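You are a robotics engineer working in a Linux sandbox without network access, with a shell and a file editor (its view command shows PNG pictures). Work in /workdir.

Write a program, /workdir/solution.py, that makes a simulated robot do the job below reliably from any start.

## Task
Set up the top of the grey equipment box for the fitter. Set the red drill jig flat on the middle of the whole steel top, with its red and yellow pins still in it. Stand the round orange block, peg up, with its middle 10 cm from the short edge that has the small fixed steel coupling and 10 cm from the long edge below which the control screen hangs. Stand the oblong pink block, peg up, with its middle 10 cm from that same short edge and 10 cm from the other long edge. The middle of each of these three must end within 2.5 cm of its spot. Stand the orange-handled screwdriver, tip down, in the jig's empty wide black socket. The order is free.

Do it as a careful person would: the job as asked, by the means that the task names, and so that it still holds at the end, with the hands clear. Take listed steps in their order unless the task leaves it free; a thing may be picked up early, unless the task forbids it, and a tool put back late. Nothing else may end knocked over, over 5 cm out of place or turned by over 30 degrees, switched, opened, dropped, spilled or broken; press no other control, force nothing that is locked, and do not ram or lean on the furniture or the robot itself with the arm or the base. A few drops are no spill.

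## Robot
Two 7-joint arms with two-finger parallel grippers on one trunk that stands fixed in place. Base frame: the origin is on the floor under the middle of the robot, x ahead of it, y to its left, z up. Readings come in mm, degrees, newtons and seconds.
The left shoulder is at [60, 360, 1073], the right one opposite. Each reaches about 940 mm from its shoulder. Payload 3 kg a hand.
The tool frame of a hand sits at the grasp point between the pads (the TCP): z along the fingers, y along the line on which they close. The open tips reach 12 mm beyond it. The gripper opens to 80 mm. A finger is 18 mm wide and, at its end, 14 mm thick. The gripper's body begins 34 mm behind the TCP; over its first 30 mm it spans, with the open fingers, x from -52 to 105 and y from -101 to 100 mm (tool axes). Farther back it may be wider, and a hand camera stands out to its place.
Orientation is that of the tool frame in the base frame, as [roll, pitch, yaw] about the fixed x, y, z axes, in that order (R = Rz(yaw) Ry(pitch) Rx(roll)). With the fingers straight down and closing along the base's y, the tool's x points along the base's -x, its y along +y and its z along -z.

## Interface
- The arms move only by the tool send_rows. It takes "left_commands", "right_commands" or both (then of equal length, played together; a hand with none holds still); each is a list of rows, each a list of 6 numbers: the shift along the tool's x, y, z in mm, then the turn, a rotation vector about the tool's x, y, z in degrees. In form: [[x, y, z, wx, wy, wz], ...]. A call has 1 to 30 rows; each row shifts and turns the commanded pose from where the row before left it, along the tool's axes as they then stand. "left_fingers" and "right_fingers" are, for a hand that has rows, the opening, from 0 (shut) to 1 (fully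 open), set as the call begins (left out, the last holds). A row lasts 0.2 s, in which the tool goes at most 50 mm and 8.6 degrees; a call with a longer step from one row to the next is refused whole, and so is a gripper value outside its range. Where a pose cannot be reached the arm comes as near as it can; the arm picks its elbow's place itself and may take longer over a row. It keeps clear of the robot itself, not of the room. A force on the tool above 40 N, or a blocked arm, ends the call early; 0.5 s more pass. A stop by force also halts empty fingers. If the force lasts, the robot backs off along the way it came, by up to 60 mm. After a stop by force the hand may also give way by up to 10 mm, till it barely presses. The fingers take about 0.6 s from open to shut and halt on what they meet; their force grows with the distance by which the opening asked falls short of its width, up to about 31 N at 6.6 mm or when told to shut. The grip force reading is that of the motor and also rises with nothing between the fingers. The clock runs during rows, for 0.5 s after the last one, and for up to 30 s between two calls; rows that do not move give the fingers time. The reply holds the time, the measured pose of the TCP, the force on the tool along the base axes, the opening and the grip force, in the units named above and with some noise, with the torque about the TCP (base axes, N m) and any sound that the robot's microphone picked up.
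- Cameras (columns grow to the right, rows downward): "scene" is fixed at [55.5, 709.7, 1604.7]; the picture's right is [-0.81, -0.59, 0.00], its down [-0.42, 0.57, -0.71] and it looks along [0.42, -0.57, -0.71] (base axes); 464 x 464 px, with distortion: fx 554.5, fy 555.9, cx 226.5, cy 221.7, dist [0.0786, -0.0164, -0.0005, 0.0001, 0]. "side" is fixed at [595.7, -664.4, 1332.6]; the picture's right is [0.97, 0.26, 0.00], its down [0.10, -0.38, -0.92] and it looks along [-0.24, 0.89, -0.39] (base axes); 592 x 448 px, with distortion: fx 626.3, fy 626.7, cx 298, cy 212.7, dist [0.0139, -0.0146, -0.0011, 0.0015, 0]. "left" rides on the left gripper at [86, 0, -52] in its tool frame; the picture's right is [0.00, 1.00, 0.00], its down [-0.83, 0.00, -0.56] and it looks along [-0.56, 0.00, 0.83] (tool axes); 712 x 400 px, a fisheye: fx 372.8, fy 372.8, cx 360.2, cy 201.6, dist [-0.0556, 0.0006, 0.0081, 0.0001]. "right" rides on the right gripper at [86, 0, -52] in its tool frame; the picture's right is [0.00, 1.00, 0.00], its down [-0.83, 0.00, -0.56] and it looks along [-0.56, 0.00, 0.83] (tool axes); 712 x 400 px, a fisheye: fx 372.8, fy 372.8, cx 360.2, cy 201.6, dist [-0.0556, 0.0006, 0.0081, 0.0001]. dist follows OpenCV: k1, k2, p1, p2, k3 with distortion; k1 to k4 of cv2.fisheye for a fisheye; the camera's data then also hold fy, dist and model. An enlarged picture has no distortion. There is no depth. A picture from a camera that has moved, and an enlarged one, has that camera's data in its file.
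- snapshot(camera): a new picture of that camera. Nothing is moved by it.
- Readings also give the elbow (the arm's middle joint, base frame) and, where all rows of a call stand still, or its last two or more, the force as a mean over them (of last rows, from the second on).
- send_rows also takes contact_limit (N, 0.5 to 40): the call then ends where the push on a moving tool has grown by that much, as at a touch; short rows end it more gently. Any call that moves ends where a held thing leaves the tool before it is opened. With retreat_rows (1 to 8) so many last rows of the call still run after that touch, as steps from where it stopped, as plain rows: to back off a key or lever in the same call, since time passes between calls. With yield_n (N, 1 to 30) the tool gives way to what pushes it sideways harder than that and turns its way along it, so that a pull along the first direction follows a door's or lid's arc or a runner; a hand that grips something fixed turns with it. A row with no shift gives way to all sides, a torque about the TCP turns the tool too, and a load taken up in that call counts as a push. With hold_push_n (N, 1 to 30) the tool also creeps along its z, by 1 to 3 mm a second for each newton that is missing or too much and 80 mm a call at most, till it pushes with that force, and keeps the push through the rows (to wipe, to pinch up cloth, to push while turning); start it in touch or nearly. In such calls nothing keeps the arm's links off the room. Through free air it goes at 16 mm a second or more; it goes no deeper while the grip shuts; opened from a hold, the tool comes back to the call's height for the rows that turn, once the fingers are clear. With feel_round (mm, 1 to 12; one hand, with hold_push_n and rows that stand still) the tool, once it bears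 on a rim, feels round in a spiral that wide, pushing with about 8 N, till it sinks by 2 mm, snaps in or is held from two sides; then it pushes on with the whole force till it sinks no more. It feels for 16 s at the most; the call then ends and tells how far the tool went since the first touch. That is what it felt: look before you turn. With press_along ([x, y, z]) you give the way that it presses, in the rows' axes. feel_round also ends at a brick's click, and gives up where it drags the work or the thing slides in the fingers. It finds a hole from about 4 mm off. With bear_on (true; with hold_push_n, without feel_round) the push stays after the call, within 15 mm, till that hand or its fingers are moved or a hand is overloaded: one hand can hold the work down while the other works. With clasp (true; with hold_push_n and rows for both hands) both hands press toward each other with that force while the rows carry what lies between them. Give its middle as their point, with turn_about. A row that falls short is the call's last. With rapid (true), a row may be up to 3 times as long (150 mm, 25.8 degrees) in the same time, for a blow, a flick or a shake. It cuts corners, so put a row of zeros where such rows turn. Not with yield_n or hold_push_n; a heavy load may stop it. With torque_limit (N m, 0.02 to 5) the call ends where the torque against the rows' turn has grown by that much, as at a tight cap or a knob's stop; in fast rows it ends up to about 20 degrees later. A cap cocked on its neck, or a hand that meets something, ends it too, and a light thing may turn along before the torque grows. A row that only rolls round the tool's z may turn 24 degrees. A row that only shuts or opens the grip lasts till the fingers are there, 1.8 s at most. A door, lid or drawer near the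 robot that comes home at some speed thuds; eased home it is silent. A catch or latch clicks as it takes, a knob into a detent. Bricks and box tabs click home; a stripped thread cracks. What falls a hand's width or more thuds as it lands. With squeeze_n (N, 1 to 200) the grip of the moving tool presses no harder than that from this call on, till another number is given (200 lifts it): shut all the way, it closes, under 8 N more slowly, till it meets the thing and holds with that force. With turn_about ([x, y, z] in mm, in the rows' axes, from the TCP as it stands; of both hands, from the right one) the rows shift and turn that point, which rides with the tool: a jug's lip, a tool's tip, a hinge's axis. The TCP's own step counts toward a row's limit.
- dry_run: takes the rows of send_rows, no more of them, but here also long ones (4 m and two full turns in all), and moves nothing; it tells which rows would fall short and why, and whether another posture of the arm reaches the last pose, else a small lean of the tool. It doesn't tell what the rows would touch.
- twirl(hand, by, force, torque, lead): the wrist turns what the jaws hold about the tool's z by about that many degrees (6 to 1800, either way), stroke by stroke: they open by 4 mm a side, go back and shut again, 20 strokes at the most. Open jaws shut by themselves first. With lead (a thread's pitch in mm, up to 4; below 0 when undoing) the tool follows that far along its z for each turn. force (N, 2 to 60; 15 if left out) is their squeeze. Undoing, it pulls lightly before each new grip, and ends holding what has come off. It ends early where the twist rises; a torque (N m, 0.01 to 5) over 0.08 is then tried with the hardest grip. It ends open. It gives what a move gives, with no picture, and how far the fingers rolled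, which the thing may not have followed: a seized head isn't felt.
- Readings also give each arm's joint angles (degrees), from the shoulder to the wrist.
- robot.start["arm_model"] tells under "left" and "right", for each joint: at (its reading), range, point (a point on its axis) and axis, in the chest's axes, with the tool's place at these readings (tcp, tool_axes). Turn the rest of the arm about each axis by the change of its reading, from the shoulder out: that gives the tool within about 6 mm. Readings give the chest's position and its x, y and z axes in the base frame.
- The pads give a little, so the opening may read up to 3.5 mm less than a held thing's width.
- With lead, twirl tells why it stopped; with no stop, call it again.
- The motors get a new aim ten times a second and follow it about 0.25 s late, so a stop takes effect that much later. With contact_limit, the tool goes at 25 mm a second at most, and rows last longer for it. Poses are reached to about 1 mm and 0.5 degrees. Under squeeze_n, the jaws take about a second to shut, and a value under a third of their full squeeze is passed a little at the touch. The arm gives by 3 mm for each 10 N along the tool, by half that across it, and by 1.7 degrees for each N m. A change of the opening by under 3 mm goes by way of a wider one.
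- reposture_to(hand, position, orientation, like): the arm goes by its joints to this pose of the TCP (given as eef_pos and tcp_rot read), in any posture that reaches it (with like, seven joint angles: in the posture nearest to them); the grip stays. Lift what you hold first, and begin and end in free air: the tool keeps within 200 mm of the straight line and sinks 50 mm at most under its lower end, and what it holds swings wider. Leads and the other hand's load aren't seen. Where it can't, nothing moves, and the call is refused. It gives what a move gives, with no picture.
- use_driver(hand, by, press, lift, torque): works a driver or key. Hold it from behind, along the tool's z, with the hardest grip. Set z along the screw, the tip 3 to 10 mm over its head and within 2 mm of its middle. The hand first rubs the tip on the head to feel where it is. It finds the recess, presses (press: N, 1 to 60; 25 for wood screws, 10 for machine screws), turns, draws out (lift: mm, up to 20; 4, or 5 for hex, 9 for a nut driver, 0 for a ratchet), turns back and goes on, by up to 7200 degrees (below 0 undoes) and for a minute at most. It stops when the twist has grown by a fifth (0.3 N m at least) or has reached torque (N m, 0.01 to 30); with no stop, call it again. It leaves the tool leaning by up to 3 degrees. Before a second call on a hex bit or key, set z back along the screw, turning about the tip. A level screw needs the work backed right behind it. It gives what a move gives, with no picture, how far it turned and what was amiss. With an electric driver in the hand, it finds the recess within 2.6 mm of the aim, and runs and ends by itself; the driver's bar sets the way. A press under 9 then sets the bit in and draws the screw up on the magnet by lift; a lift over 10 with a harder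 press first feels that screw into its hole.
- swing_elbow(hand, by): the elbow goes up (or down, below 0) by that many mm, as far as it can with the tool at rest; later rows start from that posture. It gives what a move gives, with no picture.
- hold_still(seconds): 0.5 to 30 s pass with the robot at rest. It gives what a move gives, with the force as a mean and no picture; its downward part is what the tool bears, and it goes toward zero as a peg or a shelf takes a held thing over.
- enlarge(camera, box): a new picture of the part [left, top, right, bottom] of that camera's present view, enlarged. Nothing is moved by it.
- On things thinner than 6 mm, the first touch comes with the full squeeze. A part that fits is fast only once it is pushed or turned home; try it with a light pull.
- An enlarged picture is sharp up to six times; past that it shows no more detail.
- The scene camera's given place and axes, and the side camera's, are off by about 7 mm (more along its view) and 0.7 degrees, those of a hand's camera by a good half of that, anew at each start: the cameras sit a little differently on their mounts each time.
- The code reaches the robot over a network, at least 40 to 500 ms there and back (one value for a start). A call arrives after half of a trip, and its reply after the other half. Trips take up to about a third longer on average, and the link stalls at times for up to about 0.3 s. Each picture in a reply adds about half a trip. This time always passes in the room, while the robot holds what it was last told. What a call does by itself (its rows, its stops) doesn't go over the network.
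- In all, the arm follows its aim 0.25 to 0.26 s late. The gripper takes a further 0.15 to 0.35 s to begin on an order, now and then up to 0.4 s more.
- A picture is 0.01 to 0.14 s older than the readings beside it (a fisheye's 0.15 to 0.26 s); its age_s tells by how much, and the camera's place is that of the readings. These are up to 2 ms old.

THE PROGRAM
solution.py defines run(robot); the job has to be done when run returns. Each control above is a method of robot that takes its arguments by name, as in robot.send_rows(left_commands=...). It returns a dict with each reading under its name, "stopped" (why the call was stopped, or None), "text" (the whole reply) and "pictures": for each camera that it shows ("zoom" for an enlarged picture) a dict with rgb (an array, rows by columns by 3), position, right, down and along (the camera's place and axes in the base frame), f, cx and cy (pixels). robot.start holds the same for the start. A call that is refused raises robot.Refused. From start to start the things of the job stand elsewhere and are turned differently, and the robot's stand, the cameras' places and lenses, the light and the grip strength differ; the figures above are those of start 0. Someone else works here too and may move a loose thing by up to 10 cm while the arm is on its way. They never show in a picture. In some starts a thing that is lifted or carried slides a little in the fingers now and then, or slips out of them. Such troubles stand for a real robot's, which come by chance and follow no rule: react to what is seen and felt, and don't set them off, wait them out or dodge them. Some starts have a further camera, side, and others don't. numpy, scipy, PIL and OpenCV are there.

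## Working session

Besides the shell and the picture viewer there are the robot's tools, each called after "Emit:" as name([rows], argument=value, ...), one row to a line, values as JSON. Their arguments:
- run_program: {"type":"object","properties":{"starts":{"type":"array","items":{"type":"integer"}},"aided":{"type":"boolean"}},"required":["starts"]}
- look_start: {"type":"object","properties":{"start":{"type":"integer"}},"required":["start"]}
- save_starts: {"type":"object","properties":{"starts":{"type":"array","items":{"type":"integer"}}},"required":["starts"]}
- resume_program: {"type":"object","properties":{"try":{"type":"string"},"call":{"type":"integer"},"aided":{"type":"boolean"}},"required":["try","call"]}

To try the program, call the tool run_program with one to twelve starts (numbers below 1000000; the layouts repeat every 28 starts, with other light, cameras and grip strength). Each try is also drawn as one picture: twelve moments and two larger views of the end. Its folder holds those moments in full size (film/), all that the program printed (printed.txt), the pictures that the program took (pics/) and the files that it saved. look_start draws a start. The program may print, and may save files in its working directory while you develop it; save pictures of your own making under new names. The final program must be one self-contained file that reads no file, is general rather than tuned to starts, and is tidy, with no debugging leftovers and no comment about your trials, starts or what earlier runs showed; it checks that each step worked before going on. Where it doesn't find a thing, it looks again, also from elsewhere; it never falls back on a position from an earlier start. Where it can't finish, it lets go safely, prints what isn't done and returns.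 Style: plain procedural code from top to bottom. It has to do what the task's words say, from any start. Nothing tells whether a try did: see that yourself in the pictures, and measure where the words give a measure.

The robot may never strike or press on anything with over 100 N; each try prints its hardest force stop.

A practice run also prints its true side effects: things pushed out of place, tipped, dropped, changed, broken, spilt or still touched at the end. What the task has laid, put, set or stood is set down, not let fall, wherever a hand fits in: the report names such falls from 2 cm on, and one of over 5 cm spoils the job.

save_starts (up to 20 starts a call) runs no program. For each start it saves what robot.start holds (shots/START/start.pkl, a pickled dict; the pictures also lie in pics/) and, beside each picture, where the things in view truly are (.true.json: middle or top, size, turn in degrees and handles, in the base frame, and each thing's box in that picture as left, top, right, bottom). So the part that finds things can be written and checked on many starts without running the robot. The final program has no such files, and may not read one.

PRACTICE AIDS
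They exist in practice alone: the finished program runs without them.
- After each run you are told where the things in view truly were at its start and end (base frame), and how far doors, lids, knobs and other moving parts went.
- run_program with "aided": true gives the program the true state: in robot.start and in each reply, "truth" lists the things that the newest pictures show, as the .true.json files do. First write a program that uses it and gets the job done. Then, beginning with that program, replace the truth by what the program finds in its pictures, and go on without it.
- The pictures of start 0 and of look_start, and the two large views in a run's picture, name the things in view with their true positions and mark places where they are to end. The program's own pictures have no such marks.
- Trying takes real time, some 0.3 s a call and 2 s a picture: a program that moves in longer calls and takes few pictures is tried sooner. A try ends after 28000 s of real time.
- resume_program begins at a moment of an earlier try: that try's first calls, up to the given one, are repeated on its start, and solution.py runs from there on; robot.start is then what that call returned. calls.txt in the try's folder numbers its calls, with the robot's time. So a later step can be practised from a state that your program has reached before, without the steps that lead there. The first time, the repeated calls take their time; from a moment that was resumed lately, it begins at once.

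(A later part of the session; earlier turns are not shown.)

```bash
cd /workdir; ls; cat build.sh; wc -l src/*; cat src/a_shapes.py src/b_arms.py
```

```text
__pycache__
build.sh
data
dev
pics
runs
shots
solution.py
src
start0
tools_list.py
tools_rel.py
v
#!/bin/bash
cd /workdir
cat src/*.py > solution.py
[ "$1" = d ] && cat dev/debug.py >> solution.py
python -m py_compile solution.py && wc -l solution.py
  212 src/a_shapes.py
   82 src/b_arms.py
  292 src/c_vision.py
  115 src/d_move.py
  138 src/e_look.py
  259 src/f_plan.py
  245 src/g_act.py
 1343 total
"""Set up the top of the equipment box: drill jig, round block, oblong block and screwdriver.

The cameras find the things by colour and fit their known shapes to the edges in the pictures. Each
thing is looked at again just before it is gripped, carried low round the others, set down by touch
and checked. Lengths are in mm, angles in degrees; a pose is a 4 x 4 matrix in the base frame.
"""
import itertools

import cv2
import numpy as np
from scipy.sparse import coo_matrix, csgraph
from scipy.spatial import ConvexHull, cKDTree
from scipy.spatial.transform import Rotation

HANDS = ("left", "right")
JOB = ("round", "jig", "oblong", "driver")
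TITLES = {"round": "round block", "jig": "drill jig", "oblong": "oblong block", "driver": "screwdriver"}

# The steel top. In its frame the coupling is at the -y end, which puts the screen below the -x edge.
TOP_WIDTH, TOP_LENGTH, TOP_CORNER, TOP_HEIGHT = 450.0, 688.0, 40.0, 866.0
COUPLING = np.array([-4.0, 39.0 - TOP_LENGTH / 2, 0.0])
FROM_EDGE = 100.0
SPOTS = {"jig": (0.0, 0.0, 0.0),
         "round": (FROM_EDGE - TOP_WIDTH / 2, FROM_EDGE - TOP_LENGTH / 2, 0.0),
         "oblong": (TOP_WIDTH / 2 - FROM_EDGE, FROM_EDGE - TOP_LENGTH / 2, 0.0)}

# Points in the frames of the jig and of the screwdriver, whose y runs from mid-handle to the tip.
SOCKET_FLOOR, SOCKET_RIM = np.array([0.0, 65.0, 1.0]), np.array([0.0, 65.0, 42.5])
TIP = np.array([0.0, 109.8, 0.0])
HANDLE_RADIUS = 13.0


# ---------------------------------------------------------------- geometry

def frame(place=(0, 0, 0), spin=(0, 0, 0)):
    """Pose from a place and a rotation vector; either may be a stack."""
    place, spin = np.broadcast_arrays(np.asarray(place, float), np.asarray(spin, float))
    pose = np.tile(np.eye(4), place.shape[:-1] + (1, 1))
    pose[..., :3, :3] = Rotation.from_rotvec(np.radians(spin.reshape(-1, 3))).as_matrix().reshape(place.shape + (3,))
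    pose[..., :3, 3] = place
    return pose


def spin_of(pose):
    rotations = Rotation.from_matrix(pose[..., :3, :3].reshape(-1, 3, 3))
    return rotations.as_rotvec(degrees=True).reshape(pose.shape[:-2] + (3,))


def azimuth(direction):
    return np.degrees(np.arctan2(direction[..., 1], direction[..., 0]))


def upward(amount):
    return np.multiply.outer(amount, [0.0, 0.0, 1.0])


def placed(pose, points):
    """Points of a frame (or of each of a stack of frames) in the base frame."""
    points = np.asarray(points, float)
    origin = pose[..., :3, 3] if points.ndim == 1 else pose[..., None, :3, 3]
    return points @ np.swapaxes(pose[..., :3, :3], -1, -2) + origin


def moved(pose, shift=(0, 0, 0), spin=(0, 0, 0)):
    """A pose shifted along the base axes and turned about its own origin."""
    origin = pose[..., :3, 3]
    return frame(origin + shift, spin) @ frame(-origin) @ pose


def difference(first, last):
    return last[..., :3, 3] - first[..., :3, 3], spin_of(last @ np.linalg.inv(first))


def between(first, last, share):
    shift, spin = difference(first, last)
    return moved(first, shift * share, spin * share)


def hand_down(heading, tilt):
    """Tool axes with the fingers down, leaning by tilt towards heading and closing across it."""
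    return frame(spin=upward(heading)) @ frame(spin=np.multiply.outer(180.0 - np.asarray(tilt), [0, 1, 0]))


def outline(width, length, corner):
    angle = np.radians(np.linspace(0, 90, 7))
    quarter = np.c_[width / 2 - corner + corner * np.cos(angle), length / 2 - corner + corner * np.sin(angle)]
    return np.vstack([quarter, quarter[::-1] * [-1, 1], -quarter, quarter[::-1] * [1, -1]])


def solid(corners, rounding, cue):
    """A convex part. Its cue is the mix of red, green and blue that drops off at its outline."""
    low, high = corners.min(0), corners.max(0)
    return {"corners": corners, "planes": np.unique(ConvexHull(corners).equations.round(4), axis=0),
            "middle": (low + high) / 2, "half": (high - low) / 2, "rounding": rounding, "cue": cue}


def slab(width, length, corner, low, high, cue=None, bevel=0.5, at=(0, 0)):
    levels = (low, 0), (high - bevel, 0), (high - 0.3 * bevel, 0.3 * bevel), (high, bevel)
    rings = [np.insert(outline(width - 2 * inset, length - 2 * inset, corner - inset) + at, 2, z, axis=1)
             for z, inset in levels]
    return solid(np.vstack(rings), corner, cue)


def post(diameter, low, high, cue=None, bevel=0.5, at=(0, 0)):
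    return slab(diameter, diameter, diameter / 2, low, high, cue, bevel, at)


def rod(diameter, start, end, cue=None, sides=16):
    angle = np.arange(sides) * 2 * np.pi / sides
    ring = np.c_[np.cos(angle), np.sin(angle)] * diameter / 2
    return solid(np.vstack([np.insert(ring, 1, y, axis=1) for y in (start, end)]), 0.0, cue)


def pad(side):
    ring = outline(18.9, 40.0, 6.0) - [0, 8.1]
    ring[:, 1] = np.maximum(ring[:, 1], -5.3)
    return solid(np.vstack([np.insert(ring, 1, side * y, axis=1) for y in (40.0, 48.6)]), 0.0, BLACK)


WARM, DARK = np.array([1.0, -0.3, -0.7]), np.array([-1.0, 0.0, 0.0])
PALE, BLACK = np.array([-0.6, 0.0, 1.0]), np.full(3, -1 / 3)

# The part that the fingers hold comes first. Pegs are given at every place where they may stand.
SHAPES = {
    "jig": [post(26.6, 12.3, 38.5, DARK), slab(149, 199.5, 12.4, 0, 12.3, WARM, 1.5),
            post(36.7, 12.3, 42.5, DARK, at=(0, 65)), post(26.6, 12.3, 38.5, DARK, at=(0, -65)),
            post(25, 42, 75), post(27, 42, 91, at=(0, -65))],
    "round": [post(76.3, 0, 60.2, WARM, 2), post(44, 59, 83)],
    "oblong": [slab(114.2, 70, 12, 0, 60.2, WARM, 2), post(16, 59, 83, at=(40, 0)), post(16, 59, 83, at=(-40, 0))],
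    "driver": [rod(29.8, -49.2, 49.2, WARM, 6), rod(21, -59.2, -49.2, DARK), rod(18, 49.2, 75.2),
               rod(6.8, 75.2, TIP[1], DARK)],
    "packs": [slab(229, 114, 12, 0, 49), slab(227, 112, 12, 49, 53, PALE, 2)],
    "coupling": [post(44, 0, 53)],
    "pads": [pad(1), pad(-1)],
    "room for the hand": [slab(216, 70, 10, 18, 80)],
}
FAR = 30.0


def shell(lower, upper, spacing):
    """Points on the surface of a tapered box; each end is (x from, x to, y from, y to, z)."""
    lower, upper = np.array(lower, float), np.array(upper, float)
    sizes = np.abs([upper[1] - upper[0], upper[3] - upper[2], upper[4] - lower[4]])
    grid = np.array(list(itertools.product(*(np.linspace(0, 1, int(size / spacing) + 2) for size in sizes))))
    x, y, z = grid[(grid % 1 == 0).any(1)].T
    ends = lower + np.outer(z, upper - lower)
    return np.c_[ends[:, 0] + x * (ends[:, 1] - ends[:, 0]), ends[:, 2] + y * (ends[:, 3] - ends[:, 2]), ends[:, 4]]


def finger_points(opening):
    finger = np.vstack([shell((-3.5, 3.5, 0, 14, 12), (-8.5, 8.5, 0, 14, 9), 12),
                        shell((-9.5, 9.5, 0, 15, 5), (-10.5, 10.5, 0, 27, -34), 12)]) + [0, opening / 2, 0]
    return np.vstack([finger, finger * [1, -1, 1]])


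# The rest of a hand, in the tool frame: body, side box, camera, camera stalk and wrist.
HAND_POINTS = np.vstack([shell((-20, 20, -102, 102, -34), (-30, 30, -102, 102, -110), 16),
                         shell((-52, -28, -20, 20, -40), (-52, -28, -20, 20, -80), 16),
                         shell((70, 106, -17, 17, -47), (70, 106, -17, 17, -84), 19),
                         shell((30, 70, -8, 8, -70), (30, 70, -8, 8, -95), 26),
                         shell((-48, 48, -70, 70, -115), (-48, 48, -48, 48, -260), 40)])
PAD_MIDDLE = 3.3


def thing_points(name):
    """Points along the lengthwise edges of a thing's parts."""
    points = []
    for part in SHAPES[name]:
        corners = part["corners"] - part["middle"]
        if name == "driver":
            points += [corners * [1, share, 1] + part["middle"] for share in (0, 0.5, 1)]
        else:
            ring = corners[:28]
            points += [(ring + (np.roll(ring, 1, 0) - ring) * share) * [1, 1, level] + part["middle"]
                       for share in np.arange(8) / 8 for level in (-1, 0, 1)]
    points = np.vstack(points)
    return points[np.unique(np.round(points / 9), axis=0, return_index=True)[1]]


def gaps(things, points, skip=None):
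    """Distance from each set of points to each part of the (name, pose) things: below 0 inside, FAR at most."""
    flat = points.reshape(-1, 3)
    found = [np.full(len(flat) // points.shape[-2], FAR)]
    for name, pose in things:
        corners = placed(pose, np.vstack([part["corners"] for part in SHAPES[name]]))
        near = np.flatnonzero(flat[:, 2] < corners[:, 2].max() + FAR)
        for axis in (0, 1):
            along = flat[near, axis]
            near = near[(along > corners[:, axis].min() - FAR) & (along < corners[:, axis].max() + FAR)]
        local = placed(np.linalg.inv(pose), flat[near])
        for part in SHAPES[name]:
            if part is not skip:
                x, y, z = (np.abs(local - part["middle"]) - part["half"] + np.multiply(part["rounding"], [1, 1, 0])).T
                found.append(found[0].copy())
                np.minimum.at(found[-1], near // points.shape[-2], box_distance(box_distance(x, y) - part["rounding"], z))
    return np.reshape(found, (-1, *points.shape[:-2]))


def crowding(distances):
    """Cost of coming that near to each part."""
    return (30 / np.maximum(distances, 0.5) - 30 / FAR + 20 * np.maximum(-distances, 0)).sum(0)


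def box_distance(first, second):
    return np.hypot(np.maximum(first, 0), np.maximum(second, 0)) + np.minimum(np.maximum(first, second), 0)


def inside_top(top, points):
    """How far points lie inside the rim of the top."""
    local = np.abs(placed(np.linalg.inv(top), points))
    return np.minimum(TOP_WIDTH / 2 - local[..., 0], TOP_LENGTH / 2 - local[..., 1])


# ---------------------------------------------------------------- arm geometry

EASY_JOINTS = np.array([0.0, 0.0, 0.0, 100.0, 0.0, 75.0, -45.0])


def read_arm(start, hand):
    model = start["arm_model"][hand]
    chest, axes = np.array(start["chest position"], float), np.array(start["chest axes"], float)
    axis = np.array(model["axis"], float) @ axes
    axis /= np.linalg.norm(axis, axis=1, keepdims=True)
    tool = frame(chest + np.array(model["tcp"], float) @ axes)
    tool[:3, :3] = (np.array(model["tool_axes"], float) @ axes).T
    return {"at": np.array(model["at"], float), "range": np.array(model["range"], float), "tool": tool,
            "point": chest + np.array(model["point"], float) @ axes, "axis": axis}


def forward(arm, joints):
    """Tool poses, and a point on each joint's axis with that axis, for a stack of joint angles."""
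    chain = np.tile(np.eye(4), (len(joints), 1, 1))
    points, axes = [], []
    for point, axis, angle in zip(arm["point"], arm["axis"], np.radians(joints - arm["at"]).T):
        points.append(placed(chain, point))
        axes.append(chain[:, :3, :3] @ axis)
        twist = np.zeros((4, 4))
        twist[:3] = np.c_[np.cross(np.eye(3), axis), np.cross(point, axis)]
        angle = angle[:, None, None]
        chain = chain @ (np.eye(4) + np.sin(angle) * twist + (1 - np.cos(angle)) * (twist @ twist))
    return chain @ arm["tool"], np.stack(points, 1), np.stack(axes, 1)


def inverse(arm, tools, seeds=None, steps=30):
    """Joint angles for a stack of tool poses, and the angle left to the nearest limit (-1: out of reach)."""
    low, high = arm["range"][:, 0] + 2, arm["range"][:, 1] - 2
    low[3] = 30
    if seeds is None:
        bearing, sense = azimuth(tools[:, :3, 3] - arm["point"][0]), np.sign(arm["axis"][0][2])
        seeds = np.tile(EASY_JOINTS, (len(tools), 1))
        seeds[:, 0] = sense * bearing
        seeds[:, 6] = (sense * (bearing + 90 - azimuth(tools[:, :3, 1])) + 225) % 360 - 225
    joints = np.array(np.broadcast_to(seeds, (len(tools), 7)))
    for step in range(steps + 1):
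        reached, points, axes = forward(arm, joints)
        turn = tools[:, :3, :3] @ reached[:, :3, :3].swapaxes(1, 2)
        error = np.hstack([(tools - reached)[:, :3, 3] / 300, np.radians(spin_of(turn))])
        if step == steps:
            break
        rates = np.concatenate([np.cross(axes, reached[:, None, :3, 3] - points) / 300, axes], 2)
        jacobian = rates.swapaxes(1, 2)
        wish = (EASY_JOINTS - joints) * [0.05, 0.02, 0.2, 0, 0.03, 0, 0]
        wish = np.radians(wish + 0.5 * (np.clip(joints, low + 25, high - 25) - joints))[..., None] * (step < steps - 5)
        change = rates @ np.linalg.solve(jacobian @ rates + 1e-3 * np.eye(6), error[..., None] - jacobian @ wish)
        change = np.degrees(wish + change)[..., 0]
        joints = np.clip(joints + change / np.maximum(1, np.abs(change).max(1, keepdims=True) / 20), low, high)
    room = np.minimum(joints - low, high - joints).min(1)
    return joints, np.where(np.abs(error).max(1) < 0.003, room, -1.0)


def tool_pose(world, hand):
    reading = world["reading"]
    turn = Rotation.from_euler("xyz", reading[hand + "_tcp_rot"], degrees=True)
    return frame(reading[hand + "_eef_pos"], turn.as_rotvec(degrees=True))


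def grip_pose(world, hand):
    """The tool pose, shifted to where the hand's camera sees the pads."""
    return tool_pose(world, hand) @ world["pad shifts"][hand]


def robot_balls(world):
    """Centres and radii of balls that cover both arms as they stand."""
    balls = []
    for hand in HANDS:
        reading, tool = world["reading"], tool_pose(world, hand)
        points = forward(world["arms"][hand], np.array([reading[hand + "_joint angles"]], float))[1][0]
        chain = [points[1], points[3], points[5], placed(tool, [0, 0, -230]), placed(tool, [0, 0, -160])]
        limbs = np.vstack([np.linspace(first, last, 8) for first, last in zip(chain, chain[1:])])
        fingers = placed(tool, finger_points(reading[hand + "_width"]))
        for centres, radius in (limbs, 68), (placed(tool, HAND_POINTS), 12), (fingers, 6):
            balls.append(np.insert(centres, 3, radius, axis=1))
    return np.vstack(balls)
```

```bash
cd /workdir; cat src/c_vision.py src/d_move.py
```

```text
# ---------------------------------------------------------------- pictures

def make_view(world, camera, picture):
    """A picture with its camera's data and, for each pixel, how far away the robot blocks the view."""
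    view = {key: value for key, value in picture.items() if key != "rgb"}
    view.update(camera=camera, image=np.asarray(picture["rgb"], np.float32), frame=frame(picture["position"]))
    view["frame"][:3, :3] = np.column_stack([picture["right"], picture["down"], picture["along"]])
    view["blocked"] = np.full(view["image"].shape[:2], 1e4, np.float32)
    view["tool"] = tool_pose(world, camera) if camera in HANDS else None
    balls = robot_balls(world)
    local = placed(np.linalg.inv(camera_pose(world, view)), balls[:, :3])
    distances, pixels = np.linalg.norm(local, axis=1), project(world, view, balls[:, :3])
    for index in np.argsort(-distances):
        if local[index, 2] > 30 + balls[index, 3] and np.abs(pixels[index]).max() < 5e3:
            radius = view["f"] * balls[index, 3] / distances[index]
            cv2.circle(view["blocked"], tuple(map(int, pixels[index])), int(radius) + 1, distances[index], -1)
    return view


def camera_pose(world, view):
    return view["frame"] @ frame(*np.split(world["mounts"][view["camera"]], 2))


def project(world, view, points):
    pose = camera_pose(world, view)
    local = (points - pose[:3, 3]) @ pose[:3, :3]
    flat = local[..., :2] / np.maximum(local[..., 2:], 1e-3)
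    radius = np.maximum(np.hypot(flat[..., :1], flat[..., 1:]), 1e-9)
    dist, usable = view.get("dist"), radius < 3.0
    if dist is not None and view.get("model") == "fisheye":
        angle = np.arctan(radius)
        flat = flat * (angle * np.polyval([*dist[3::-1], 1], angle ** 2) / radius)
    elif dist is not None:
        usable, skew = radius < 1.1, np.array([dist[3], dist[2]])
        scale = np.polyval([dist[4], dist[1], dist[0], 1], radius ** 2) + 2 * (flat @ skew)[..., None]
        flat = flat * scale + radius ** 2 * skew
    return np.where(usable, flat * [view["f"], view.get("fy", view["f"])] + [view["cx"], view["cy"]], -1e4)


def sample(image, pixels, mode=cv2.INTER_LINEAR):
    return cv2.remap(image, pixels.astype(np.float32), None, mode, borderMode=cv2.BORDER_REPLICATE)


def in_sight(view, points, pixels):
    """Which of a grid of points are in the picture and not behind the robot."""
    rows, columns = view["blocked"].shape
    inside = (pixels.min(-1) > 5) & (pixels[..., 0] < columns - 6) & (pixels[..., 1] < rows - 6)
    distance = np.linalg.norm(points - view["position"], axis=-1)
    return inside & (sample(view["blocked"], pixels, cv2.INTER_NEAREST) > distance)


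def behind(origin, points, part, pose):
    """Which points a part hides from origin."""
    normals = part["planes"][:, :3] @ pose[:3, :3].T
    height = normals @ (origin - pose[:3, 3]) + part["planes"][:, 3]
    slope = (points - origin) @ normals.T + 1e-9
    crossing = -height / slope
    return np.where(slope < 0, crossing, 0).max(1) < np.where(slope > 0, crossing, 1).min(1)


# ---------------------------------------------------------------- fitting shapes to edges

def silhouette(view, camera, part, pose):
    """Points on the outline of a part as a camera sees it, with the directions outward and along."""
    corners = placed(pose, part["corners"])
    local = (corners - camera[:3, 3]) @ camera[:3, :3]
    if local[:, 2].min() < 15:
        return None
    order = cv2.convexHull((local[:, :2] / local[:, 2:]).astype(np.float32), returnPoints=False)[:, 0]
    ring = corners[np.append(order, order[0])]
    run = np.r_[0, np.cumsum(np.linalg.norm(np.diff(ring, axis=0), axis=1))]
    count = int(np.clip(run[-1] * view["f"] / np.linalg.norm(local.mean(0)) / 4, 8, 200))
    at = (np.arange(count) + 0.5) * run[-1] / count
    side = np.searchsorted(run, at) - 1
    along = (ring[side + 1] - ring[side]) / np.diff(run)[side, None]
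    points = ring[side] + along * (at - run[side])[:, None]
    outward = np.cross(along, points - camera[:3, 3])
    outward /= np.linalg.norm(outward, axis=1, keepdims=True)
    return points, outward * np.sign(((points - corners.mean(0)) * outward).sum(1, keepdims=True)), along


def find_edges(world, view, poses, name, reach):
    """A row for each visible outline point: place, outward, offset of the edge seen, pixels per mm, weight."""
    camera, found = camera_pose(world, view), [np.zeros((0, 9))]
    for part in SHAPES[name]:
        edge = None if part["cue"] is None else silhouette(view, camera, part, poses[name])
        if edge is None:
            continue
        points, outward, along = edge
        pixels, ahead, beyond = project(world, view, np.stack([points, points + 0.1 * along, points + 0.1 * outward]))
        keep = in_sight(view, points[None], pixels[None])[0] & (points[:, 2] > world["height"] + 3)
        for other, pose in poses.items():
            for blocker in SHAPES[other]:
                if blocker is not part and keep.any():
                    keep[keep] = ~behind(camera[:3, 3], points[keep] + outward[keep], blocker, pose)
        if not keep.any():
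            continue
        points, outward, pixels, ahead, beyond = (rows[keep] for rows in (points, outward, pixels, ahead, beyond))
        normal = (ahead - pixels)[:, ::-1] * [1, -1]
        normal /= np.maximum(np.linalg.norm(normal, axis=1, keepdims=True), 1e-9)
        scale = 10 * ((beyond - pixels) * normal).sum(1)
        normal, scale = normal * np.sign(scale)[:, None], np.maximum(np.abs(scale), 1e-6)
        half = int(np.clip(reach * np.median(scale), 3, 60) * 2)
        steps = np.arange(-half - 4, half + 5) * 0.5
        profile = sample(view["image"], pixels[:, None] + steps[:, None] * normal[:, None]) @ part["cue"]
        drop = sum(profile[:, 3 - k:-3 - k] - profile[:, 3 + k:len(steps) - 3 + k] for k in (1, 2, 3)) / 3
        peaks = drop[:, 1:-1] * (drop[:, 1:-1] >= np.maximum(drop[:, :-2], drop[:, 2:]))
        best = 1 + np.argmax(peaks * (1 - 0.3 * (steps[4:-4] / steps[-5]) ** 2), 1)
        before, peak, after = (drop[np.arange(len(best)), best + k] for k in (-1, 0, 1))
        offset = steps[3 + best] + np.clip((after - before) / np.maximum(2 * peak - before - after, 1e-6), -2, 2) / 4
        weight = np.clip((peak - 8) / 25, 0, 1) * (peak >= np.maximum(before, after))
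        found.append(np.c_[points, outward, offset / scale, scale, weight])
    return np.vstack(found)


# What a fit may change: shift along x, y, z and turn about them.
FLAT, FREE, SHIFT_ONLY = (1, 1, 0, 0, 0, 1), (1, 1, 1, 1, 1, 1), (1, 1, 1, 0, 0, 0)
MOUNT_DOUBT = {"left": (4, 0.4), "right": (4, 0.4), "scene": (8, 0.7), "side": (8, 0.7)}


def fit(world, views, poses, names, reaches, freedom=FLAT, cameras=()):
    """Move the named poses onto the edges seen; with cameras, also their mounts and the top's height.

    Returns for each name how many outline points have an edge on them, and how many are in sight.
    """
    size = 6 * (len(names) + len(cameras)) + 1
    stiffness = np.concatenate([np.tile([0.05, 0.05, 0.05, 0.02, 0.02, 0.02], len(names)),
                                *(5 / np.repeat(MOUNT_DOUBT[camera], 3) ** 2 for camera in cameras), [0.05]])
    for reach in reaches:
        edges, slopes, owners = [], [], []
        for view, (index, name) in itertools.product(views, enumerate(names)):
            edge = find_edges(world, view, poses, name, reach)
            points, outward, slope = edge[:, :3], edge[:, 3:6], np.zeros((len(edge), size))
            lever = np.radians(np.cross(points - poses[name][:3, 3], outward))
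            slope[:, 6 * index:6 * index + 6] = np.c_[outward, lever] * freedom
            if view["camera"] in cameras:
                at, camera = 6 * (len(names) + cameras.index(view["camera"])), camera_pose(world, view)
                lever = np.radians(np.cross(points - camera[:3, 3], outward))
                slope[:, at:at + 6] = -np.c_[outward @ camera[:3, :3], lever @ camera[:3, :3]]
                slope[:, -1] = outward[:, 2]
            edges.append(edge)
            slopes.append(slope)
            owners += [index] * len(edge)
        slopes, (offsets, scales, weights) = np.vstack(slopes), np.vstack(edges)[:, 6:].T
        pull = -stiffness * np.concatenate([np.zeros(6 * len(names)), *(world["mounts"][c] for c in cameras), [0]])
        noise, step = np.hypot(0.25, 0.5 / scales), np.zeros(size)
        for softness in (1.0, 0.5, 0.25, 0.12, 0.12):
            misfit = (offsets - slopes @ step) / np.maximum(1.5 * noise, softness * reach)
            weighted = slopes.T * weights / (noise * (1 + misfit ** 2)) ** 2
            step = np.linalg.solve(weighted @ slopes + np.diag(stiffness), weighted @ offsets + pull)
        changes = step[:-1].reshape(-1, 6)
        world["height"] += step[-1]
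        for name, change in zip(names, changes):
            poses[name] = moved(poses[name], change[:3] + upward(step[-1]), change[3:])
        for camera, change in zip(cameras, changes[len(names):]):
            world["mounts"][camera] = world["mounts"][camera] + change
    on_edge = (weights > 0.2) & (np.abs(offsets - slopes @ step) < 1.2 + 1 / scales)
    return {name: (on_edge[np.equal(owners, index)].sum(), owners.count(index)) for index, name in enumerate(names)}


# ---------------------------------------------------------------- searching

# Usual value and spread of warmth, (red - blue) / red, and of hue, (green - blue) / (red - blue).
COLOURS = {"jig": (0.58, 0.18, 0.11, 0.10), "round": (0.47, 0.13, 0.35, 0.10),
           "oblong": (0.35, 0.13, 0.28, 0.10), "driver": (0.62, 0.22, 0.34, 0.10)}
# Width, length, corner radius and height of the face that shows a thing's colour from above.
FACES = {"jig": (149, 199, 12, 12), "oblong": (114, 70, 12, 60), "round": (76, 76, 38, 60),
         "driver": (26, 98, 2, 18), "packs": (229, 114, 12, 53)}
CELL = 5.0


def likeness(view, name):
    """How well each pixel has the colour of a thing, from 0 to 1."""
    if name not in view:
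        image = cv2.blur(view["image"], (2, 2))
        some = image[::4, ::4].reshape(-1, 3)
        level = some.mean(1)
        grey = np.vstack([some[(level > 60) & (level < 220) & (np.ptp(some, axis=1) < 0.3 * level)], [128] * 3])
        red, green, blue = np.moveaxis(image / np.median(grey / grey.mean(1, keepdims=True), 0), 2, 0)
        warmth, hue = (red - blue) / (red + 15), (green - blue) / np.maximum(red - blue, 1)
        for thing, (usual_warmth, warmth_spread, usual_hue, hue_spread) in COLOURS.items():
            distance = ((warmth - usual_warmth) / warmth_spread) ** 2 + ((hue - usual_hue) / hue_spread) ** 2
            view[thing] = np.float32(np.exp(-distance / 2) * (warmth > 0.12))
        view["packs"] = np.float32(np.clip((image @ PALE) / np.median(grey @ PALE) - 1, 0, 0.5) * 2)
    return view[name]


def ground_grid(middle, half, z, cell):
    line = np.arange(-half, half + 1, cell)
    return np.stack(np.broadcast_arrays(middle[0] + line[:, None], middle[1] + line, z), -1)


def stamp(width, length, corner, yaw, half):
    corners = placed(frame(spin=upward(yaw)), np.insert(outline(width, length, corner), 2, 0, axis=1))
    mask = np.zeros((2 * half + 1, 2 * half + 1), np.uint8)
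    cv2.fillConvexPoly(mask, np.int32((corners[:, 1::-1] / CELL + half) * 16), 255, cv2.LINE_AA, 4)
    return np.float32(mask) / 255


def search_thing(world, views, name, middle, half):
    """Poses in which a thing's face, lying flat near middle, best covers its colour."""
    width, length, corner, z = FACES[name]
    grid = ground_grid(middle, half, world["height"] + z, CELL)
    total, seen = np.zeros((2, *grid.shape[:2]), np.float32)
    for view in views:
        pixels = project(world, view, grid)
        sight = in_sight(view, grid, pixels)
        total += sample(likeness(view, name), pixels) * sight
        seen += sight
    evidence = total / (seen + 0.3)
    if "top" in world:
        evidence[inside_top(world["top"], grid) < -30] = 0
    for other in ("round", "oblong"):
        if other != name and other in world["poses"] and other not in world["unsure"]:
            local = np.abs(placed(np.linalg.inv(world["poses"][other]), grid))
            evidence[(local[..., :2] < SHAPES[other][0]["half"][:2]).all(-1)] = 0
    size, matches = int(np.hypot(width, length) / 2 / CELL) + 5, []
    for yaw in range(0, 1 if name == "round" else 180, 6):
        face = stamp(width, length, corner, yaw, size)
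        ring = stamp(width + 30, length + 30, corner + 15, yaw, size) - face
        score = cv2.filter2D(evidence, -1, face / face.sum() - 0.7 * ring / ring.sum(), borderType=cv2.BORDER_CONSTANT)
        matches.append((score.max(), yaw, grid.reshape(-1, 3)[score.argmax()]))
    score, yaw, place = max(matches, key=lambda match: match[0])
    place = place + upward((HANDLE_RADIUS if name == "driver" else 0) - z)
    flips = (0, 180) if name in ("jig", "driver") else (0,)
    return [frame(place, upward(yaw + flip)) for flip in flips if score > 0.08]


def edge_field(world, views, grid, blur):
    """Edges that the views agree on in the plane of a grid, as complex numbers of twice their angle."""
    total, seen = np.zeros(grid.shape[:2], complex), np.zeros(grid.shape[:2])
    for view in views:
        pixels = project(world, view, grid)
        grey = sample(cv2.GaussianBlur(view["image"].mean(2), (0, 0), blur), pixels)
        grey = np.log(cv2.GaussianBlur(grey, (0, 0), 0.8) + 30)
        slope = cv2.Sobel(grey, -1, 0, 1) + 1j * cv2.Sobel(grey, -1, 1, 0)
        sight = cv2.erode(np.uint8(in_sight(view, grid, pixels)), np.ones((5, 5)))
        total += sight * slope ** 2 / (np.abs(slope) ** 2 + 0.2 ** 2)
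        seen += sight
    return total / (seen + 1)


def search_top(world, views):
    """Pose of the outline of the top round the things found, and how well its weaker pair of sides shows."""
    ring = outline(TOP_WIDTH, TOP_LENGTH, TOP_CORNER) @ [1, 1j]
    ring = np.append(ring, ring[0])
    run = np.r_[0, np.cumsum(np.abs(np.diff(ring)))]
    rim = np.interp(np.linspace(0, run[-1], 560, endpoint=False), run, ring)
    across = -np.exp(2j * np.angle(np.roll(rim, -1) - np.roll(rim, 1)))

    places = np.array([world["poses"][name][:3, 3] for name in JOB if name in world["poses"]])
    grid = ground_grid(np.median(places, 0), 747.5, world["height"], CELL)
    spectrum, matches = np.fft.fft2(edge_field(world, views, grid, 1.0)), []
    for turn in np.exp(1j * np.radians(np.arange(0, 180, 2))):
        kernel = np.zeros(spectrum.shape, complex)
        cells = np.round(rim * turn / CELL)
        kernel[cells.real.astype(int), cells.imag.astype(int)] = across * turn ** 2
        score = np.fft.ifft2(spectrum * np.fft.fft2(kernel).conj()).real / np.count_nonzero(kernel)
        for place in places:
            local = ((place - grid)[..., :2] @ [1, 1j]) / turn
            score -= 0.1 * ((np.abs(local.real) > TOP_WIDTH / 2) | (np.abs(local.imag) > TOP_LENGTH / 2))
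        matches.append((score.max(), turn, grid.reshape(-1, 3)[score.argmax()]))
    _, rough_turn, middle = max(matches, key=lambda match: match[0])

    field = edge_field(world, views, ground_grid(middle, 450, world["height"], 2.0), 0.7)
    shifts, matches = (np.arange(-10, 11)[:, None] + 1j * np.arange(-10, 11)).ravel(), []
    for turn in rough_turn * np.exp(1j * np.radians(np.arange(-2, 2.1, 0.2))):
        cells = np.round((shifts[:, None] + rim * turn + 450 + 450j) / 2.0)
        match = (field[cells.real.astype(int), cells.imag.astype(int)] * np.conj(across * turn ** 2)).real
        best = match.mean(1).argmax()
        matches.append((match[best], turn, shifts[best]))
    match, turn, shift = max(matches, key=lambda match: match[0].mean())
    strength = min(match[across.real > 0.9].mean(), match[across.real < -0.9].mean())
    return frame(middle + [shift.real, shift.imag, 0], upward(np.angle(turn, deg=True))), strength


def coupling_contrast(world, views, top):
    """How much more rugged the pictures are at the coupling's place than on the steel beside it."""
    middle, ratios = placed(top, COUPLING), []
    if gaps(world["poses"].items(), middle[None] + upward(10)).min() < 5:
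        return 0.0
    for view in views:
        grey, ruggedness = np.log(view["image"].mean(2) + 30), []
        for aside in (0, -70, 70):
            grid = ground_grid(placed(top, COUPLING + [aside, 15 * bool(aside), 0]), 14, world["height"] + 22 * (not aside), 2.0)
            pixels = project(world, view, grid)
            ruggedness.append(sample(grey, pixels).std() if in_sight(view, grid, pixels).all() else np.nan)
        if not np.isnan(ruggedness).any():
            ratios.append(ruggedness[0] / (min(ruggedness[1:]) + 0.01))
    return np.median(ratios) if ratios else 0.0


# ---------------------------------------------------------------- moving

def command(world, name, **arguments):
    world["reading"] = getattr(world["robot"], name)(**arguments)
    return world["reading"]


def miss(world, hand, pose):
    """How far the hand is from a pose, with a degree counted as 2 mm."""
    shift, spin = difference(grip_pose(world, hand), pose)
    return np.linalg.norm(shift) + 2 * np.linalg.norm(spin)


def follow(world, hand, poses, step=30.0, **options):
    """Take the hand through poses. False if it is stopped or falls short."""
    way = [grip_pose(world, hand)]
    for pose in poses:
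        shift, spin = difference(way[-1], pose)
        count = int(max(np.linalg.norm(shift) / step, np.linalg.norm(spin) / 6)) + 1
        way += list(between(way[-1], pose, np.arange(1, count + 1)[:, None] / count))
    for first in range(1, len(way), 30):
        part = np.array([grip_pose(world, hand), *way[first:first + 30]])
        tools = part @ np.linalg.inv(world["pad shifts"][hand])
        steps = np.linalg.inv(tools[:-1]) @ tools[1:]
        rows = np.c_[steps[:, :3, 3], spin_of(steps)].tolist()
        if command(world, "send_rows", **{hand + "_commands": rows}, **options)["stopped"]:
            return False
        if np.linalg.norm(difference(grip_pose(world, hand), part[-1])[0]) > 15 or miss(world, hand, part[-1]) > 20:
            return False
    return True


def settle(world, hand, pose):
    """Bring the hand exactly to a pose close by."""
    for _ in range(3):
        if miss(world, hand, pose) > 0.8:
            follow(world, hand, [pose], 15)
    return miss(world, hand, pose) < 4


def set_fingers(world, hand, opening):
    reading = command(world, "send_rows", **{hand + "_commands": [[0.0] * 6], hand + "_fingers": float(opening) / 80})
    return reading[hand + "_width"]


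def skyline(world):
    """Height of the tallest thing on the top."""
    corners = [placed(pose, part["corners"]) for name, pose in world["poses"].items() for part in SHAPES[name]]
    return np.vstack([*corners, upward([world["height"] + 90])])[:, 2].max()


def above(world, hand, poses):
    """The poses raised just clear of all things, and further to where the arm may travel by its joints."""
    lowest = placed(poses, np.vstack([HAND_POINTS, finger_points(80)]))[..., 2].min(-1)
    inward = (world["arms"][hand]["point"][0] - poses[..., :3, 3]) * [1, 1, 0]
    reach = np.linalg.norm(inward, axis=-1, keepdims=True)
    clear = moved(poses, upward(np.maximum(skyline(world) + 8 - lowest, 0)))
    rise = np.maximum(skyline(world) + 70 + 60 * (poses[..., 2, 2] > -0.8) - lowest, 0)
    return clear, moved(poses, upward(rise) + inward / reach * 45 * (reach > 600) * (rise > 0)[..., None])


def travel(world, hand, pose, joints):
    """Rise clear of the things, then go by the joints to a pose in free air."""
    clear, high = above(world, hand, grip_pose(world, hand))
    if miss(world, hand, high) > 8:
        follow(world, hand, [clear, high])
    if miss(world, hand, above(world, hand, grip_pose(world, hand))[0]) > 1:
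        return False
    tool = pose @ np.linalg.inv(world["pad shifts"][hand])
    angles = Rotation.from_matrix(tool[:3, :3]).as_euler("xyz", degrees=True)
    world["parked"].discard(hand)
    try:
        command(world, "reposture_to", hand=hand, position=tool[:3, 3].tolist(), orientation=angles.tolist(),
                like=joints.tolist())
    except world["robot"].Refused:
        return False
    return miss(world, hand, pose) < 15


def travel_to_best(world, hand, poses, costs):
    """Travel to the cheapest of some poses that the arm reaches with ease."""
    joints, room = inverse(world["arms"][hand], poses)
    order = [index for index in np.argsort(costs) if room[index] > 8 and np.isfinite(costs[index])]
    return any(travel(world, hand, poses[index], joints[index]) for index in order[:3])


def park(world, hand):
    """Put a hand high up on its own side, with its camera on the middle of the top."""
    if hand not in world["parked"]:
        side, middle = (1 if hand == "left" else -1), world["middle"]
        place = np.array([420.0, side * np.clip(side * middle[1] + 450, 400, 600), world["height"] + 400])
        sight = middle - place
        slant = np.degrees(np.arctan2(np.linalg.norm(sight[:2]), -sight[2]))
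        swings, tilts = np.array(list(itertools.product(range(-60, 61, 10), range(0, 31, 5))), float).T
        poses = frame(place) @ hand_down(azimuth(sight) + swings, tilts)
        if travel_to_best(world, hand, poses, np.abs(swings) + np.abs(slant - 30 - tilts)):
            world["parked"].add(hand)
    return hand in world["parked"]


def other(hand):
    return HANDS[hand == "left"]


def aim_camera(world, hand, target, distance, heading, tilt):
    """Point a hand's camera at a target, as nearly from the given distance and direction as the arm can."""
    swings, tilts, farther = np.array(list(itertools.product(range(-90, 91, 15), range(-30, 31, 10), (1, 1.25, 1.5)))).T
    sight = np.array([86, 0, -52]) + np.outer(distance * farther, [-0.43, 0, 0.9])
    poses = frame(target) @ hand_down(heading + swings, tilts) @ frame(-sight)
    x, y, z = poses[:, :3, 3].T
    allowed = (z > skyline(world) + 85) & (x > 280) & (y * (1 if hand == "left" else -1) > -200)
    costs = np.where(allowed, np.abs(swings) + np.abs(tilts - tilt) + 80 * (farther - 1), np.inf)
    return park(world, other(hand)) and travel_to_best(world, hand, poses, costs)
```

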